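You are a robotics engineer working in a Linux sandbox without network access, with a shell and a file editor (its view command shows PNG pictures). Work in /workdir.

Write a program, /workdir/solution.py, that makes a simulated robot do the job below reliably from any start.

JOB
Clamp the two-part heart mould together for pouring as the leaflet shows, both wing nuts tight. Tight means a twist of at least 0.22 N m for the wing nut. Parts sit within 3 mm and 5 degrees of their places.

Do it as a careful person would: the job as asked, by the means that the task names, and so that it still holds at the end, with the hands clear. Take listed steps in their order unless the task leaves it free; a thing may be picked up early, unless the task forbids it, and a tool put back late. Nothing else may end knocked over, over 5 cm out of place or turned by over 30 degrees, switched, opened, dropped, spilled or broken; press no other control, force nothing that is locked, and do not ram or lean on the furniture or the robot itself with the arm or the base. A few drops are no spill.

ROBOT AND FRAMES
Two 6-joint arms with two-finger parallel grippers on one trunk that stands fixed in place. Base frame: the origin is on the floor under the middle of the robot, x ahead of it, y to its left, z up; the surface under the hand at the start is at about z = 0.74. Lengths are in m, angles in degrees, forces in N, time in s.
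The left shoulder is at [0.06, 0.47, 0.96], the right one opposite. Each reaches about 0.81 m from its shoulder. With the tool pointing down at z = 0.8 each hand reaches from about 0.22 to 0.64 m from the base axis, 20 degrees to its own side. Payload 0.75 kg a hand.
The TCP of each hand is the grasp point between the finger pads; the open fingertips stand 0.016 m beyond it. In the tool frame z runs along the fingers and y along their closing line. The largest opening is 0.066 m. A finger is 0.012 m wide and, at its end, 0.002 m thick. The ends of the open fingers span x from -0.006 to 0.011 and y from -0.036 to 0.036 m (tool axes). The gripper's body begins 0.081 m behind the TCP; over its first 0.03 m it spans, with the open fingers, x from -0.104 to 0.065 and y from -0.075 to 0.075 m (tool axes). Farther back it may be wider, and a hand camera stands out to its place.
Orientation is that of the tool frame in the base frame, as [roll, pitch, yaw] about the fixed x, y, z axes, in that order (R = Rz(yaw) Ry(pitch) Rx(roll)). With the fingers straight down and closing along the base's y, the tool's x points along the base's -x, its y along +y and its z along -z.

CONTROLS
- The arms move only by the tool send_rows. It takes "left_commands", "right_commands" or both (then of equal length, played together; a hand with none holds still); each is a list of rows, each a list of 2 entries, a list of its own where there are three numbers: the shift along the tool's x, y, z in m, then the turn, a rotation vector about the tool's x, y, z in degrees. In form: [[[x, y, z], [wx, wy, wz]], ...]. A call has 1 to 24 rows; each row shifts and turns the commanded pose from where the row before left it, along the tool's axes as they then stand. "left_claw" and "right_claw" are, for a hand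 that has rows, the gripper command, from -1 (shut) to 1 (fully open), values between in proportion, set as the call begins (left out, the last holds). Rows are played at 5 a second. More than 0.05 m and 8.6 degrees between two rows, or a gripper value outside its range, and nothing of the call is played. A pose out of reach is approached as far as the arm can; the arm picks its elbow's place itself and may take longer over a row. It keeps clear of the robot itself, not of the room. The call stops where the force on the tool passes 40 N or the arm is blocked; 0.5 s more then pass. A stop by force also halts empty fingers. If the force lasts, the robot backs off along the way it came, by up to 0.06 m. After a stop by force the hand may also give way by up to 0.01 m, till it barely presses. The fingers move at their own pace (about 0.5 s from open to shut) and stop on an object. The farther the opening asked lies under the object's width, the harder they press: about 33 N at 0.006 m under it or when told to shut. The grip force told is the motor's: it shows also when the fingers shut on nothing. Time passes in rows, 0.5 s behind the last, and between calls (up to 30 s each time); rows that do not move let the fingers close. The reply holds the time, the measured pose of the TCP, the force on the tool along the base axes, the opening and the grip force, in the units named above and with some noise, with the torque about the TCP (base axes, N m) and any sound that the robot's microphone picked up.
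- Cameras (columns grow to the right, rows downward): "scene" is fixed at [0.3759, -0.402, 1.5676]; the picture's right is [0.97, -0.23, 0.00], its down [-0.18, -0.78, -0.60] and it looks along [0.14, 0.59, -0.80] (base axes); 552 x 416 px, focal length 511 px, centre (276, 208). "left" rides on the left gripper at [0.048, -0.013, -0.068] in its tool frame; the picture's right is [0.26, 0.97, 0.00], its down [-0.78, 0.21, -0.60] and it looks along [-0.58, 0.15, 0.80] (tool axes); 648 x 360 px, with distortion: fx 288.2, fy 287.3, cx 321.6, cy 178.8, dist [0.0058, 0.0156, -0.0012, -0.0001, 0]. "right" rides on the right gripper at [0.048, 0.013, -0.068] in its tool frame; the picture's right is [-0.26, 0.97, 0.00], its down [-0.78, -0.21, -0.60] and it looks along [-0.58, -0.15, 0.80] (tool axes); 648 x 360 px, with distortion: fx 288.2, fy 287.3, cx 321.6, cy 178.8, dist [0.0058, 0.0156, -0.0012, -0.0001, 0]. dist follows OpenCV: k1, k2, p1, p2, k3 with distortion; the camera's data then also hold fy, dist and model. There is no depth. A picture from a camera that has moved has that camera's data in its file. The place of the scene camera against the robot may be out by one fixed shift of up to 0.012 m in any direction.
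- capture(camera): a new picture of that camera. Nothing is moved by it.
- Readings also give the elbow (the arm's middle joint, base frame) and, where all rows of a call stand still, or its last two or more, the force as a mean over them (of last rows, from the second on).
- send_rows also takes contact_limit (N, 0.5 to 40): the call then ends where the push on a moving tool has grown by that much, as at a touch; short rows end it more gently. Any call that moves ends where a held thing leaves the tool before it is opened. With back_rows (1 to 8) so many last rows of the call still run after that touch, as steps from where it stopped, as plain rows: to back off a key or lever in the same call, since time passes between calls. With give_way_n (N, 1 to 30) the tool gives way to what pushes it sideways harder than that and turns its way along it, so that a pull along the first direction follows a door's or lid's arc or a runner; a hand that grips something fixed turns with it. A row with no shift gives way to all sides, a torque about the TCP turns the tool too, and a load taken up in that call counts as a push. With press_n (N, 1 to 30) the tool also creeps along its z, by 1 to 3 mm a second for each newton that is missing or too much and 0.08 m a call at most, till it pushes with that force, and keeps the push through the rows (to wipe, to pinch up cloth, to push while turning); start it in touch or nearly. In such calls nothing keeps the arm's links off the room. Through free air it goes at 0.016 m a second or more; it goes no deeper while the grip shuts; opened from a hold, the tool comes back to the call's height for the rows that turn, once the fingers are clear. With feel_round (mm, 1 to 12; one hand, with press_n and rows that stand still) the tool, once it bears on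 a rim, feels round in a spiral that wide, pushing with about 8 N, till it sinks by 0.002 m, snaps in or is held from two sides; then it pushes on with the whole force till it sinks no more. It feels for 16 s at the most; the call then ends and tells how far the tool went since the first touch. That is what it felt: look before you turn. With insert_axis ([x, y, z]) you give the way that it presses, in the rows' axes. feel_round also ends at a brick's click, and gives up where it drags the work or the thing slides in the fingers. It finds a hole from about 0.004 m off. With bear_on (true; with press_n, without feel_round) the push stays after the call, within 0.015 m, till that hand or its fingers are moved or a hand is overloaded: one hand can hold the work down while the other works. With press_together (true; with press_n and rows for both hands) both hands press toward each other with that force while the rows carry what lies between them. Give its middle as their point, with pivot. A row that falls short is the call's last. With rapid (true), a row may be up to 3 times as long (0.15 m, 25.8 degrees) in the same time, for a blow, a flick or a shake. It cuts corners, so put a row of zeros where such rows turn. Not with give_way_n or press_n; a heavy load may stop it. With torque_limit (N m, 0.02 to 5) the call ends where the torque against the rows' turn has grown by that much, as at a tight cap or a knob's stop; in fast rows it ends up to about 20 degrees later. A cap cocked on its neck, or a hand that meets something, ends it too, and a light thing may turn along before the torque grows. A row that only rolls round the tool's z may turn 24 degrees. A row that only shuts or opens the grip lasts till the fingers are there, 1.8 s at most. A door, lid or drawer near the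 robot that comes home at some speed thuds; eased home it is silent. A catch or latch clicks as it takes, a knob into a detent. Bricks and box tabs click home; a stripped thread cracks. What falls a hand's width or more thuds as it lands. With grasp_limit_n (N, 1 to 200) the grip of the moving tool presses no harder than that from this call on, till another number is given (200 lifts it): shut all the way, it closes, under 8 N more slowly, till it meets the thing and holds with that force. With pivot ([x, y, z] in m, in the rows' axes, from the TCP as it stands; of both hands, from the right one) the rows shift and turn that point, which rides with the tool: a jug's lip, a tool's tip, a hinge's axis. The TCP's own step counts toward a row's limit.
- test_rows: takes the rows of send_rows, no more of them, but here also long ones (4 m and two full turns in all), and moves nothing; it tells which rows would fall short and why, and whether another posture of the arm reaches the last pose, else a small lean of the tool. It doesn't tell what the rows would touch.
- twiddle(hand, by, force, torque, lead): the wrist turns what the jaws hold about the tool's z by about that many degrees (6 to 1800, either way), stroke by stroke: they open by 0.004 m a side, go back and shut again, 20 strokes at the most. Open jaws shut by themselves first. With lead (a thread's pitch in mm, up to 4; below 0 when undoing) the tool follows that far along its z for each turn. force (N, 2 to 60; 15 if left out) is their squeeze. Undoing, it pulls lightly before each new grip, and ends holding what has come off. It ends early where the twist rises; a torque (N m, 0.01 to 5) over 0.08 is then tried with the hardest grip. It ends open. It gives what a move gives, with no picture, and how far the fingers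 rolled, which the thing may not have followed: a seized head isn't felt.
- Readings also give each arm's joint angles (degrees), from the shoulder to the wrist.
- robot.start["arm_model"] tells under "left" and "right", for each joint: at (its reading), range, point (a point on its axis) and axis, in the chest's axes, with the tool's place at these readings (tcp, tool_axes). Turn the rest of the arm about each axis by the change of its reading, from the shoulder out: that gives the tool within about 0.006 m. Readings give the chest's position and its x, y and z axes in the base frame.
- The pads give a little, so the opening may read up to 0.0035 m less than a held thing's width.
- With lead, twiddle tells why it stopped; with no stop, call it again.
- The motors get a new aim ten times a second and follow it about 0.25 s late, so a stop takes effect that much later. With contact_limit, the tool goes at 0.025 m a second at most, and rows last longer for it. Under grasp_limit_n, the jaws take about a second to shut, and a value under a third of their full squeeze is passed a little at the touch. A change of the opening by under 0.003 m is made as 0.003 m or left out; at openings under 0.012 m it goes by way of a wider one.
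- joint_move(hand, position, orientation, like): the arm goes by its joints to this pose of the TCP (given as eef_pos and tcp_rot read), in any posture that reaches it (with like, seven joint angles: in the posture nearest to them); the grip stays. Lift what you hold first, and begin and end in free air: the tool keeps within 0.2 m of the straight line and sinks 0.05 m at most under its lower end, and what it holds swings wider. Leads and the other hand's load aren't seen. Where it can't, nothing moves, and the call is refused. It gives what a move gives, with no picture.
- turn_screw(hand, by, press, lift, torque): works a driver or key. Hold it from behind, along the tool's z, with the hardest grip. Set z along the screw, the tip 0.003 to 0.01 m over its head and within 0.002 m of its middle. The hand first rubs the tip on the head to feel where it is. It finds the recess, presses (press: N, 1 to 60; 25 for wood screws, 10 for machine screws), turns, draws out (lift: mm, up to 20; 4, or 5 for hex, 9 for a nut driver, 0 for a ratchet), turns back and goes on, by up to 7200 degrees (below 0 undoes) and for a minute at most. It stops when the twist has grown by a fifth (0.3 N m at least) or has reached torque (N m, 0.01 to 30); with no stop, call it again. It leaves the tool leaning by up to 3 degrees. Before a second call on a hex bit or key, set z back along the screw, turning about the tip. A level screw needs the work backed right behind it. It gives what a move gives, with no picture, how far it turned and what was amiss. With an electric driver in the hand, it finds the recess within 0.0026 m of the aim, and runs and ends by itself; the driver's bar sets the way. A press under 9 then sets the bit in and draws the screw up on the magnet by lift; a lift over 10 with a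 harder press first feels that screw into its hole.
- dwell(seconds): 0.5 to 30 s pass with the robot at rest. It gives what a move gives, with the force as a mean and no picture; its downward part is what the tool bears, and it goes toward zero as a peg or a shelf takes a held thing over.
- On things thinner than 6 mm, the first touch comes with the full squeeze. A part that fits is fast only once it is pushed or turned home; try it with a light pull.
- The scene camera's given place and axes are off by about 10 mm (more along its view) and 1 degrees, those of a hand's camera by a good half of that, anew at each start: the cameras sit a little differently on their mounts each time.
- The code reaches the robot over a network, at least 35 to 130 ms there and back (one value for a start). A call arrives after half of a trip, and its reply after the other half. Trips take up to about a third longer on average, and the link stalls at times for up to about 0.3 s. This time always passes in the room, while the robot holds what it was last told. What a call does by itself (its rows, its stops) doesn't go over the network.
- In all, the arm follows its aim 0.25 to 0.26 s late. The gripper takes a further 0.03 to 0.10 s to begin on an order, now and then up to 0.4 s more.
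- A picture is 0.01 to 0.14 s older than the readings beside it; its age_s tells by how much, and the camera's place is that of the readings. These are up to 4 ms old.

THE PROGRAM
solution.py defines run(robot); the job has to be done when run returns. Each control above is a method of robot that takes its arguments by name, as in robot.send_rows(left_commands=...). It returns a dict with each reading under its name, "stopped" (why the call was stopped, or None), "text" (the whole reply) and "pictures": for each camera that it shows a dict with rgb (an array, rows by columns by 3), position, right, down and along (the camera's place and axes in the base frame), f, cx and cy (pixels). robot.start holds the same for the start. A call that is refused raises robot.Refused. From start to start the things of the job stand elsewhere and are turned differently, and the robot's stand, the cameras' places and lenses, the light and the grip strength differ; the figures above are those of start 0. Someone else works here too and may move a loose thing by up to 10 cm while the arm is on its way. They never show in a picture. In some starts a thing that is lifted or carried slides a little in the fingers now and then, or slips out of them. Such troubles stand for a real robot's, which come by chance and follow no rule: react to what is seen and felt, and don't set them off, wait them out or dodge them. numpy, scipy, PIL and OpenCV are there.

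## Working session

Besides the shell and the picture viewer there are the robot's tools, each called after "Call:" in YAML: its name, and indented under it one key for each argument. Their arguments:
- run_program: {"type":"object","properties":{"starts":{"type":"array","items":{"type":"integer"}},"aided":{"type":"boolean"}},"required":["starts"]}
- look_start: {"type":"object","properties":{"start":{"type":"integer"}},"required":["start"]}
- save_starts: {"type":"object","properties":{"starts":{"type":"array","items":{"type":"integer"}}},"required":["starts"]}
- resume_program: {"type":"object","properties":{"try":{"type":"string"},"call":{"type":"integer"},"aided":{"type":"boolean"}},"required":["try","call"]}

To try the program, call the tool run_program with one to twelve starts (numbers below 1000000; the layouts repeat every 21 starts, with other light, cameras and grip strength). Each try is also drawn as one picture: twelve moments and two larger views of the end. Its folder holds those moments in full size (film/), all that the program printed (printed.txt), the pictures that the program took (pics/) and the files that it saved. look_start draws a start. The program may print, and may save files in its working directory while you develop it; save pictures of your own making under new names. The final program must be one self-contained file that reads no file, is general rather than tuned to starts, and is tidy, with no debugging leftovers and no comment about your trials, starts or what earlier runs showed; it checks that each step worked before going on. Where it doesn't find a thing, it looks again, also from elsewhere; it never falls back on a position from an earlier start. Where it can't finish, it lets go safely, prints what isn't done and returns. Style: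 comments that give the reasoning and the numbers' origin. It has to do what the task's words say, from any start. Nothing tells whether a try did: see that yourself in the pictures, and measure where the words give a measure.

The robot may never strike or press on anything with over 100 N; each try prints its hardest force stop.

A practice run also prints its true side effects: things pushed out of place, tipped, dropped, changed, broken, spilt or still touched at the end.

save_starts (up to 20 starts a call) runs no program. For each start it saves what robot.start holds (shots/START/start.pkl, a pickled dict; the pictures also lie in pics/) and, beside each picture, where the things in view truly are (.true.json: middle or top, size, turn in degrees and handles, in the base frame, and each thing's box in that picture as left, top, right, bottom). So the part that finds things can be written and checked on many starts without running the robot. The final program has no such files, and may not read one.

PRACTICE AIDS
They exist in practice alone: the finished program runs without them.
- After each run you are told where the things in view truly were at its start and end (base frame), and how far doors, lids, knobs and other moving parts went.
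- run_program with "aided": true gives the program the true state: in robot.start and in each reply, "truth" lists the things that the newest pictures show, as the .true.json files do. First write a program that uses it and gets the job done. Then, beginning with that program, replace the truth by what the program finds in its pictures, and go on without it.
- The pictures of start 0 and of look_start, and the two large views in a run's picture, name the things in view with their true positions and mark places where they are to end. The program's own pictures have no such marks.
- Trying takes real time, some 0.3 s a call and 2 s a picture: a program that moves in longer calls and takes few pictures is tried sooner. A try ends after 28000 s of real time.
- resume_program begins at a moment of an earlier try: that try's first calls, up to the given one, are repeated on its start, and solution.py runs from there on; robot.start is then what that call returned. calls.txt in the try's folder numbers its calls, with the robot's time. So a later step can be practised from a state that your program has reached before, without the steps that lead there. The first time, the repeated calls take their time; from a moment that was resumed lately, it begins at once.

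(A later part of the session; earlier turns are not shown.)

```bash
cd /workdir/dev; wc -l src/*.py; cat src/a_geom.py src/b_models.py
```

```text
   129 src/a_geom.py
   116 src/b_models.py
   243 src/c_vision.py
   468 src/d_world.py
   309 src/e_plan.py
   245 src/f_arm.py
   489 src/g_job.py
  1999 total
import contextlib
import copy
import itertools

import cv2
import numpy as np
from scipy.spatial import ConvexHull
from scipy.spatial.transform import Rotation

rad, deg = np.radians, np.degrees
MM = 0.001
TABLE = 0.74
HANDS = ("left", "right")


def grid(*axes):
    return np.array(list(itertools.product(*axes)), float)


# ---------------------------------------------------------------- frames
# A pose is a 4 x 4 matrix. Most helpers also take stacks of poses.

def turn(axis, angle):
    """Turn about the x, y or z axis (0, 1, 2) by an angle in radians."""
    T = np.tile(np.eye(4), np.shape(angle) + (1, 1))
    i, j = (axis + 1) % 3, (axis + 2) % 3
    T[..., i, i] = T[..., j, j] = np.cos(angle)
    T[..., j, i] = np.sin(angle)
    T[..., i, j] = -np.sin(angle)
    return T


def shift(x=0.0, y=0.0, z=0.0):
    T = np.tile(np.eye(4), np.broadcast(x, y, z).shape + (1, 1))
    T[..., 0, 3], T[..., 1, 3], T[..., 2, 3] = x, y, z
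    return T


def frame(position, R):
    T = shift(*position)
    T[:3, :3] = R
    return T


def inv(T):
    out = np.zeros_like(T)
    out[..., :3, :3] = T[..., :3, :3].swapaxes(-1, -2)
    out[..., :3, 3:] = -out[..., :3, :3] @ T[..., :3, 3:]
    out[..., 3, 3] = 1
    return out


def apply(T, points):
    return points @ T[..., :3, :3].swapaxes(-1, -2) + T[..., None, :3, 3]


def twist(v):
    """Pose from a shift and a rotation vector."""
    return frame(v[:3], cv2.Rodrigues(np.array(v[3:], float))[0])


def untwist(T):
    return np.r_[T[:3, 3], Rotation.from_matrix(T[:3, :3]).as_rotvec()]


def raised(T, dz):
    return shift(z=dz) @ T


def on_table(x, y, yaw):
    return shift(x, y, TABLE) @ turn(2, yaw)


def pointing_down(x, y, z, yaw, pitch=0):
    return shift(x, y, z) @ turn(2, rad(yaw)) @ turn(1, np.pi - rad(pitch))


HALF_TURN = turn(2, np.pi)


# ---------------------------------------------------------------- arm kinematics
# Link lengths as robot.start["arm_model"] gives them: an upper arm of 0.3 m with the elbow 0.06 m
# to its side, a forearm of 0.3 m, and three wrist axes that meet 0.2 m behind the TCP.

UPPER, KNEE, FORE, HAND = np.hypot(0.3, 0.06), np.arctan2(0.06, 0.3), 0.3, 0.1998


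def forward(q):
    """Tool pose in the shoulder's frame."""
    elbow = turn(2, q[..., 0]) @ turn(1, q[..., 1] + KNEE) @ shift(z=UPPER)
    wrist = elbow @ turn(1, q[..., 2] - KNEE) @ shift(z=FORE)
    return wrist @ turn(2, q[..., 3]) @ turn(1, q[..., 4]) @ turn(2, q[..., 5]) @ shift(z=HAND)


def inverse(T):
    """Joint angles (elbow up, wrist bent down) and the wrist's distance from the shoulder."""
    W = T[..., :3, 3] - T[..., :3, 2] * HAND
    d = np.linalg.norm(W, axis=-1)
    q0 = np.arctan2(W[..., 1], W[..., 0])
    slope = np.arctan2(np.hypot(W[..., 0], W[..., 1]), W[..., 2])
    q1 = slope - KNEE - np.arccos(np.clip((UPPER**2 + d * d - FORE**2) / (2 * UPPER * d), -1, 1))
    q2 = slope - q1 + np.arccos(np.clip((FORE**2 + d * d - UPPER**2) / (2 * FORE * d), -1, 1))
    M = turn(1, -q1 - q2) @ turn(2, -q0) @ T
    q3 = np.arctan2(M[..., 1, 2], M[..., 0, 2])
    q5 = np.arctan2(M[..., 2, 1], -M[..., 2, 0])
    return np.stack([q0, q1, q2, q3, np.arccos(np.clip(M[..., 2, 2], -1, 1)), q5], -1), d


def friction_band(q, payload):
    """Middle and half width of the band of (command - reading) in which each joint stands still.

    The middle is the sag of the soft joints under the links' weight, the width is their friction,
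    which grows with that load. Masses and gains are fitted to the joints' readings in free motion.
    """
    waist = turn(2, q[0])
    elbow = (waist @ turn(1, q[1] + KNEE))[:3, 2] * UPPER
    fore = waist @ turn(1, q[1] + q[2])
    wrist = elbow + fore[:3, 2] * FORE
    rolled = fore @ turn(2, q[3])
    along = (rolled @ turn(1, q[4]))[:3, 2]
    masses = [(0.8, elbow * 0.65), (0.32, elbow + (wrist - elbow) * 0.35),
              (0.41, elbow + (wrist - elbow) * 0.8), (0.71, wrist + along * 0.1), (payload, wrist + along * 0.22)]
    axes = [(np.zeros(3), waist[:3, 1], 0), (elbow, waist[:3, 1], 1), (wrist, fore[:3, 2], 3), (wrist, rolled[:3, 1], 3)]
    load = np.zeros(6)
    for j, (point, axis, first) in enumerate(axes, 1):
        load[j] = sum(np.cross(c - point, [0, 0, -9.81 * m]) @ axis for m, c in masses[first:])
    middle = -load * rad([0, 0.145, 0.17, 1.6, 0.8, 0])
    half = rad([0.12, 0.25, 0.2, 0.12, 0.25, 0.12]) + np.abs(load) * rad([0, 0.075, 0.07, 0, 0, 0])
    return middle, half


# ---------------------------------------------------------------- shapes
# Sizes are in mm, measured from close pictures of the parts. A part's origin is the middle of its
# underside, x runs along its length and z up, as it sits in the finished mould.

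# An edge ends the part's colour, leads into the dark, or is any contrast. Polished steel is grey only
# on the faces that mirror the room above, so the edges of a MIRROR piece are those of these faces.
OUTLINE, HOLE, SHEEN, MIRROR = range(4)


def ring(r, z, x=0.0):
    a = np.arange(24) * np.pi / 12
    r *= 1.006  # so that the polygon's sides straddle the circle
    return np.c_[x + r * np.cos(a), r * np.sin(a), np.full(24, z)]


def lathe(profile, x=0.0):
    return np.vstack([ring(r, z, x) for r, z in profile])


def rounded(length, width, r, z):
    corners = [np.c_[sx * (length / 2 - r) + r * np.cos(a), sy * (width / 2 - r) + r * np.sin(a), np.full(4, z)]
               for k, (sx, sy) in enumerate([(1, 1), (-1, 1), (-1, -1), (1, -1)])
               for a in [(k + np.linspace(0, 1, 4)) * np.pi / 2]]
    return np.vstack(corners)


def slab(length, width, r, bottom, top):
    return np.vstack([rounded(length, width, r, bottom), rounded(length, width, r, top)])


def creases(V):
    """The edges of a convex piece, each run both ways: start, end, and the normals of the faces to its left and right."""
    hull, edges = ConvexHull(V), []
    for corners, neighbours, normal in zip(hull.simplices, hull.neighbors, hull.equations[:, :3]):
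        for k, other in enumerate(hull.equations[neighbours, :3]):
            a, b, c = V[np.roll(corners, -k - 1)]
            if normal @ other < 0.9999:
                edges.append([a, b, normal, other] if np.cross(b - a, c - a) @ normal > 0 else [b, a, normal, other])
    return np.swapaxes(edges, 0, 1)


class Shape:
    """Convex pieces, each with the kind of edge its outline makes, and further lines that show."""

    def __init__(self, colour, pieces, lines=(), middle=0.0):
        self.colour = colour
        self.pieces = [(V * MM, kind) for V, kind in pieces]
        self.lines = [(V * MM, kind, np.cos(rad(within))) for V, kind, within in lines]
        self.faces = [np.unique(ConvexHull(V).equations.round(7), axis=0) for V, _ in self.pieces]
        self.creases = {k: creases(V) for k, (V, kind) in enumerate(self.pieces) if kind == MIRROR}
        self.corners = np.vstack([part[0] for part in self.pieces + self.lines])
        self.middle = np.array([0, 0, middle * MM])
        self.radius = np.linalg.norm(self.corners - self.middle, axis=1).max()

    def squeezed(self, width):
        """The same shape, pressed together along y."""
        other, scale = copy.copy(self), [1, width / np.ptp(self.corners[:, 1]), 1]
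        other.pieces, other.lines = ([(V * scale, *rest) for V, *rest in parts] for parts in (self.pieces, self.lines))
        return other


def loop(points):
    return np.vstack([points, points[:1]])


def hole(r, z, x=0.0, within=75):
    """The rim of a hole, which shows from within so many degrees of straight above."""
    return loop(ring(r, z, x))[::-1], HOLE, within


def wing(side):
    edge = [(6.7, 2.6), (11.1, 3.3), (19.2, 11.9), (18.8, 18), (16.9, 20.6), (13.9, 21.2), (10.5, 19.8), (5.9, 9.8)]
    return np.array([(side * x, y, z) for x, z in edge for y in (-1.7, 1.7)])


STUD, STUD_TOP, PIN_HOLE = 78, 69, 31  # studs and pin holes lie this far either side of the middle
FENCE = [grid(s * np.array(xs), ys, [12, 17]) for s in (-1, 1)
         for xs, ys in [([60, 63], [-32, 32]), ([30, 60], [29, 32]), ([30, 60], [-29, -32])]]
STUDS = [lathe([(3.8, 12), (3.8, STUD_TOP - 1), (2.9, STUD_TOP)], s * STUD) for s in (-1, 1)]
SHAPES = {
    # The studs and the plate's sides mirror what is round them, so only its top face is an outline.
    "base": Shape("grey", [(V, None) for V in [slab(194, 90, 0.3, 0, 12)] + FENCE + STUDS],
                  [(loop(rounded(194, 90, 0.3, 12)), OUTLINE, 90)], middle=12),
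    # The pin holes begin on the floor of the hearts, 6 mm under the top.
    "pink": Shape("pink", [(slab(118, 56, 3.5, 0, 20), OUTLINE)], [hole(3.14, 14, s * PIN_HOLE, 45) for s in (-1, 1)], 10),
    "blue": Shape("blue", [(slab(118, 56, 3.4, 0, 18), OUTLINE)],
                  [hole(3.64, 18, s * PIN_HOLE) for s in (-1, 1)] + [hole(6.27, 18)], 9),
    "bar": Shape("brown", [(slab(188, 44, 6.5, 0, 8), OUTLINE)], [hole(4.63, 8, s * STUD) for s in (-1, 1)] + [hole(7.08, 8)], 4),
    "block": Shape("tan", [(slab(150, 50, 4.4, 0, 20), OUTLINE)], middle=10),
    "rest": Shape(None, [(slab(130, 60, 1, 0, 12), None)], middle=6),
    "pin": Shape("brass", [(lathe([(2, 0), (3, 1), (3, 33), (2, 34)]), OUTLINE)], [(loop(ring(2, 34)), SHEEN, 80)], 17),
    "nut": Shape("grey", [(V, MIRROR) for V in (lathe([(8.3, 0), (6.85, 9.25)]), wing(-1), wing(1))], middle=10),
    "funnel": Shape("orange", [(lathe([(6.5, 15), (24, 40), (24, 50)]), OUTLINE), (lathe([(5.5, 0), (5.5, 15)]), OUTLINE)],
                    [hole(21.8, 50), hole(3.8, 12.5, within=24)], 30),
}


def finger(points, side, opening):
    """Points of one finger, given from its pad outward, in the tool's frame (mm)."""
    return np.array(points, float) * [1, side, 1] + [0, side * opening / 2 / MM, 0]


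# Measured from the hand cameras' pictures: the wedge of a finger, and the shelf it stands on.
FINGER_TIP = [(8.2, 0, 16.5), (-1.8, 0, 16.5), (8.2, 2, 16.5), (-1.8, 2, 16.5)]
FINGER_ROOT = [(-22, 5.5, -39.5), (-22, 20, -39.5), (16.3, 19.7, -24.5), (19, 4, -30), (-26, 6, -50), (20, 6, -50), (20, 28, -45)]
FINGER_SHELF = [(19, 6, -33), (19, 150, -33), (-10, 6, -45), (-10, 150, -45), (25, 6, -52), (25, 150, -52)]


def finger_edges(opening):
    """The three straight edges of each finger that stand out in the hand's own picture."""
    front, back, outer = np.array(FINGER_TIP[:3])
    edges = [(front, back), (back, np.array(FINGER_ROOT[0])), (np.array(FINGER_ROOT[2]), outer)]
    ends = [(a + 0.12 * (b - a), a + 0.88 * (b - a)) for a, b in edges]
    return Shape("dark", [], [(finger(e, side, opening)[::side], OUTLINE, 180) for e in ends for side in (-1, 1)])
```

```bash
cd /workdir/dev; cat src/c_vision.py
```

```text
# ---------------------------------------------------------------- pictures

def soft(x, width):
    """0 well under zero, 1 well over it."""
    return np.clip(0.5 + x / (2 * width), 0, 1)


def washed_out(colour, clipped):
    """Overexposure bleaches a colour. So a clipped patch counts as the colour that lies in it or borders on it."""
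    _, patches = cv2.connectedComponents(cv2.dilate((clipped > 0.1).astype(np.uint8), np.ones((7, 7))))
    share = np.bincount(patches.ravel(), (colour > 0.5).ravel()) / np.bincount(patches.ravel()).clip(1)
    return np.maximum(colour, clipped * (share[patches] > 0.008))


class Picture:
    """A hand camera's picture without its distortion, with a map of each colour in it."""

    def __init__(self, data, table_colour):
        self.f, self.centre = np.array([data["f"], data["fy"]]), np.array([data["cx"], data["cy"]])
        K = np.array([[self.f[0], 0, self.centre[0]], [0, self.f[1], self.centre[1]], [0, 0, 1]])
        self.size = data["rgb"].shape[1::-1]
        maps = cv2.initUndistortRectifyMap(K, np.array(data["dist"], float), None, K, self.size, cv2.CV_32FC1)
        rgb = cv2.remap(data["rgb"].astype(np.float32), *maps, cv2.INTER_CUBIC, borderMode=cv2.BORDER_REPLICATE)
        self.rgb = cv2.GaussianBlur(rgb, (0, 0), 0.6)
        self.clear = np.ones(rgb.shape[:2], np.float32)  # 0 where the fingers are
        self.up, self.cache = np.array([data[axis][2] for axis in ("right", "down", "along")]), {}
        # Log ratios to green don't change with shade. The teal table is the reference that takes
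        # the light's and the camera's cast out of them.
        smooth = np.maximum(cv2.GaussianBlur(rgb, (0, 0), 0.8), 0) + 4
        red, blue = np.log(smooth[..., 0] / smooth[..., 1]), np.log(smooth[..., 2] / smooth[..., 1])
        bright = smooth.max(2)
        teal = (red < -0.2) & (blue < 0.12) & (blue > -0.25) & (bright > 55)
        if table_colour is None or teal.mean() > 0.3:
            table_colour = [np.median(m[teal]) for m in (red, blue, bright)] if teal.any() else [-0.38, 0, 140]
        self.table_colour = table_colour
        red, blue, bright = red - table_colour[0] - 0.33, blue - table_colour[1], bright / table_colour[2]
        warm = soft(red + 0.02, 0.08) * soft(-blue - 0.16, 0.06) * soft(-blue - 0.4 * red, 0.08)
        pale = soft(red, 0.08) * soft(-blue - 0.25 * red - 0.02, 0.05)  # a warm colour under gloss
        glare = np.clip(bright - 1.15, 0, 0.5)  # colours pale where a channel saturates
        clipped = soft(smooth - 252, 5)
        is_blue = washed_out(soft(-red - 0.15, 0.05) * soft(blue - 0.11 + 0.35 * glare, 0.05), clipped[..., 2] * soft(-red - 0.05, 0.05))
        # A pin's polished side mirrors what is round it, so all that marks it is a narrow band of more yellow than that.
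        gilded = cv2.morphologyEx(red - blue, cv2.MORPH_TOPHAT, np.ones((29, 29)))
        self.colours = {
            "table": soft(-red - 0.17, 0.06) * soft(blue + 0.3, 0.06) * (1 - is_blue),
            "grey": (soft(red + 0.18, 0.06) * soft(0.13 - red, 0.1) * soft(0.16 - np.abs(blue + 0.03), 0.06)
                     * soft(bright - 0.4, 0.12)),
            "pink": washed_out(soft(red - 0.14 + 0.12 * glare, 0.08) * soft(blue + 0.25 * red, 0.08), clipped[..., 0] * soft(blue + 0.08, 0.05)),
            "blue": is_blue,
            "tan": warm * soft(0.27 - red, 0.07),
            "brown": (pale + warm * soft(red - 0.18, 0.06) * soft(blue + 0.65, 0.12)) / 2,
            "brass": np.minimum(gilded, (1 + soft(red + 0.05, 0.1) * soft(-blue - 0.5, 0.15)) / 2),
            "orange": (pale + soft(red - 0.3 + 0.3 * glare, 0.12) * soft(-blue - 0.42 + 0.4 * glare, 0.15)) / 2,
            "dark": soft(0.6 - bright, 0.2) * soft(red + 0.25, 0.08)}

    def project(self, points):
        return points[..., :2] / np.maximum(points[..., 2:], 1e-3) * self.f + self.centre

    def sample(self, image, pixels):
        """The image's values at an array of pixels; zero outside the picture."""
        flat = np.clip(pixels, -99, 9999).astype(np.float32).reshape(-1, 2)
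        rows = np.resize(flat, (len(flat) // 512 + 1, 512, 2))
        values = cv2.remap(image, rows, None, cv2.INTER_LINEAR)
        return values.reshape(-1, *image.shape[2:])[:len(flat)].reshape(pixels.shape[:-1] + image.shape[2:])

    def paint(self, image, points, value):
        """Fill the outline of a convex piece, given in the camera's frame."""
        pixels = np.clip(self.project(points), -5000, 5000).astype(np.float32)
        cv2.fillConvexPoly(image, np.round(cv2.convexHull(pixels) * 8).astype(np.int32), value, shift=3)

    def hide_fingers(self, tool, opening):
        self.clear[:] = 1
        for piece, side in itertools.product((FINGER_TIP + FINGER_ROOT, FINGER_SHELF), (-1, 1)):
            self.paint(self.clear, apply(tool, finger(piece, side, opening) * MM), 0)
        self.clear, self.cache = cv2.erode(self.clear, np.ones((7, 7)), borderValue=0), {}

    def keep_only(self, colour):
        self.colours, self.cache = {colour: self.colours[colour]}, {}

    def blurred(self, colour, blur):
        if (colour, blur) not in self.cache:
            image = self.clear if colour is None else self.colours[colour] * self.clear
            self.cache[colour, blur] = cv2.GaussianBlur(image, (0, 0), 0.6 * blur)
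        return self.cache[colour, blur]


def crossed(faces, points, eye, beyond=False):
    """Whether the line of sight to each point (or on past it) runs through a convex piece."""
    way = eye - points
    length = np.linalg.norm(way, axis=1, keepdims=True)
    rate = way / length @ faces[:, :3].T * (-1 if beyond else 1)
    room = -(points @ faces[:, :3].T + faces[:, 3] + 0.3 * MM)
    t = room / np.where(np.abs(rate) < 1e-9, 1e-9, rate)
    return np.where(rate < 0, t, 0).max(1).clip(0) < np.minimum(np.where(rate > 0, t, 1).min(1), length[:, 0])


def bright_edges(a, b, left, right, eye, up):
    """The edges round those faces of a polished piece that mirror the room rather than the table."""
    view = eye - (a + b) / 2
    view /= np.linalg.norm(view, axis=1, keepdims=True)
    facing = [(normal * view).sum(1) for normal in (left, right)]
    rising = [2 * f * (normal @ up) - view @ up for f, normal in zip(facing, (left, right))]  # the mirrored line of sight
    dull = (facing[1] <= 0) | (rising[1] < 0) & ((left * right).sum(1) < 0.8)
    use = (facing[0] > 0) & (rising[0] > 0) & dull
    return (a[use], b[use]) if use.any() else (a[:1], b[:1])


def contour(shape, pose, picture, others=(), count=220):
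    """Points on the edges that a shape shows at a pose in the camera's frame.

    Gives the points (shape's frame), their outward normals in the picture, the kinds of edge and
    which of them are in view. `others` are the (shape, pose) that may stand in front.
    """
    eye = inv(pose)[:3, 3]
    paths = [(V[:-1], V[1:], kind, -1) for V, kind, steep in shape.lines if eye[2] - V[0, 2] >= steep * np.linalg.norm(eye - V.mean(0))]
    for k, (V, kind) in enumerate(shape.pieces):
        if kind == MIRROR:
            paths.append((*bright_edges(*shape.creases[k], eye, picture.up @ pose[:3, :3]), kind, k))
        elif kind is not None:
            hull = cv2.convexHull(picture.project(apply(pose, V)).astype(np.float32), returnPoints=False).ravel()
            paths.append((V[hull], V[np.roll(hull, 1)], kind, k))
    a, b = (np.vstack([path[end] for path in paths]) for end in (0, 1))
    kinds, owners = (np.repeat([path[column] for path in paths], [len(path[0]) for path in paths]) for column in (2, 3))
    length = np.linalg.norm(b - a, axis=1) + 1e-9
    total = np.cumsum(length)
    step = max(total[-1] / count, 2 * pose[2, 3] / picture.f[0])  # no closer than two pixels
    at = np.arange(step / 2, total[-1], step)
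    i = np.searchsorted(total, at)
    tangents = (b - a)[i] / length[i, None]
    points, kinds, owners = b[i] - (total[i] - at)[:, None] * tangents, kinds[i], owners[i]
    own = np.ones(len(points), bool)
    for k, faces in enumerate(shape.faces):
        inner = crossed(faces, points, eye) | (crossed(faces, points, eye, beyond=True) & (kinds != SHEEN) & (owners >= 0))
        own &= ~inner | (owners == k) | (kinds == HOLE)
    points, tangents, kinds = points[own], tangents[own], kinds[own]
    seen = apply(pose, points)
    pixels = picture.project(seen)
    along = picture.project(apply(pose, points + 1e-4 * tangents)) - pixels
    along /= np.linalg.norm(along, axis=1, keepdims=True) + 1e-12
    visible = (picture.sample(picture.clear, pixels) > 0.99) & (seen[:, 2] > 0.02)
    for other, T in others:
        for faces in other.faces if visible.any() else ():
            visible[visible] = ~crossed(faces, apply(inv(T), seen[visible]), inv(T)[:3, 3])
    return points, np.c_[-along[:, 1], along[:, 0]], kinds, visible


def find_edges(picture, colour, pixels, normals, kinds, reach):
    """Offset along each normal of the best edge of its kind within reach, and whether there is one.

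    The colour maps choose the edge; the plain gradient places it, as blur doesn't bias that.
    """
    t = np.arange(-round(2 * reach) - 6, round(2 * reach) + 7) / 2
    line = pixels[:, None] + t[:, None] * normals[:, None]
    side = np.c_[-normals[:, 1], normals[:, 0]][:, None]
    rgb = sum(picture.sample(picture.rgb, line + k * side) for k in (-1, 0, 1)) / 3
    own = picture.sample(picture.colours[colour], line)
    gradient = np.linalg.norm(rgb[:, 6:-4] - rgb[:, 4:-6], axis=2)
    inner, outer = own[:, 2:-10], own[:, 10:-2]
    darker = (rgb[:, 3:-9] - rgb[:, 9:-3]).sum(2) / (rgb[:, 3:-9].sum(2) + 30)
    ends, dims = inner - outer, inner * np.minimum(4 * darker, 1)
    fits = np.choose(kinds[:, None], [ends, dims, 1.0, np.maximum(ends, dims - 0.3)])
    strength = gradient[:, 1:-1]
    peak = (strength >= gradient[:, :-2]) & (strength > gradient[:, 2:]) & (strength > 7) & (fits > 0.2)
    score = np.where(peak, fits * np.sqrt(strength) * np.exp(-0.7 * (t[6:-6] / reach) ** 2), 0)
    rows, best = np.arange(len(pixels)), score.argmax(1)
    before, at, after = (gradient[rows, best + k] for k in range(3))
    between = 0.25 * (before - after) / np.minimum(before - 2 * at + after, -1e-6)
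    found = score[rows, best] > 0
    return np.where(found, t[6:-6][best] + between, 0), found


def nudged(pose, v):
    """The pose shifted and turned about its own origin, in the axes of its parent."""
    R = Rotation.from_rotvec(v[..., 3:]).as_matrix()
    out = np.tile(pose, v.shape[:-1] + (1, 1))
    out[..., :3, :3], out[..., :3, 3] = R @ pose[:3, :3], pose[:3, 3] + v[..., :3]
    return out


def difference(pose, start):
    return np.r_[pose[:3, 3] - start[:3, 3], Rotation.from_matrix(pose[:3, :3] @ start[:3, :3].T).as_rotvec()]


class Sighting:
    """A shape's pose in a picture, fitted to its edges under a prior (expected, spread)."""

    def __init__(self, picture, shape, expected, spread, others=(), start=None, reaches=(3, 2)):
        self.pose = expected if start is None else start
        self.count = self.hits = self.support = self.in_view = self.surprise = 0
        for reach in reaches:
            points, normals, kinds, visible = contour(shape, self.pose, picture, others)
            if visible.sum() < 8:
                self.count = self.hits = self.support = 0
                return
            points, normals, kinds = points[visible], normals[visible], kinds[visible]
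            pixels = picture.project(apply(self.pose, points))
            offset, found = find_edges(picture, shape.colour, pixels, normals, kinds, reach)
            edges = pixels + offset[:, None] * normals
            scale, swell = max(0.3 * reach, 0.5), 0.0
            for _ in range(4):
                seen = apply(self.pose, points)
                error = ((edges - picture.project(seen)) * normals).sum(1)
                slope = normals * picture.f / seen[:, 2:]
                slope = np.c_[slope, -(slope * seen[:, :2]).sum(1) / seen[:, 2]]
                J = np.c_[slope, np.cross(seen - self.pose[:3, 3], slope)]
                # Neighbouring edge points err together, so each counts as if it were good to a pixel.
                weight = found / (1 + ((error - swell) / scale) ** 2) / max(1, scale**2)
                # Glare or shadow swells all edges alike, by some 0.25 px. That must not pass for depth.
                total, mean = weight.sum() + 0.25**-2, weight @ J
                self.information = J.T @ (J * weight[:, None]) - np.outer(mean, mean) / total
                self.pull = J.T @ (weight * error) - mean * (weight @ error) / total
                off = difference(self.pose, expected)
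                goal = spread @ np.linalg.solve(np.eye(6) + self.information @ spread, self.pull + self.information @ off)
                self.pose, self.pull = nudged(expected, goal), self.pull - self.information @ (goal - off)
                error = error - J @ (goal - off)
                swell = weight @ error / total
        match = found * np.exp(-0.5 * ((error - swell) / 0.8) ** 2)
        self.count, self.hits, self.in_view = len(match), match.sum(), visible.mean()
        self.support = self.hits / self.count
        self.surprise = goal @ self.pull
        self.marks = pixels, match  #D

    def trusted(self):
        return self.support > 0.45 and self.hits > 14 and self.surprise < 30

    def score(self):
        return self.support * self.in_view**0.5


def outline_scores(picture, shape, poses, blur, others=(), against=None):
    """For poses near the first: the share of its outline that has the right colours on both sides."""
    points, normals, kinds, visible = contour(shape, poses[0], picture, others, count=70)
    use = np.isin(kinds, (OUTLINE, MIRROR)) & (visible if against is None else True)
    if use.sum() < 4:
        return np.zeros(len(poses))
    pixels, across = picture.project(apply(poses, points[use])), normals[use] * 1.3 * blur
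    own = picture.blurred(shape.colour, blur)
    outside = picture.sample(picture.blurred(against, blur), pixels + across)
    if against is None:
        outside -= picture.sample(own, pixels + across)
    return (picture.sample(own, pixels - across) * outside).mean(1)
```

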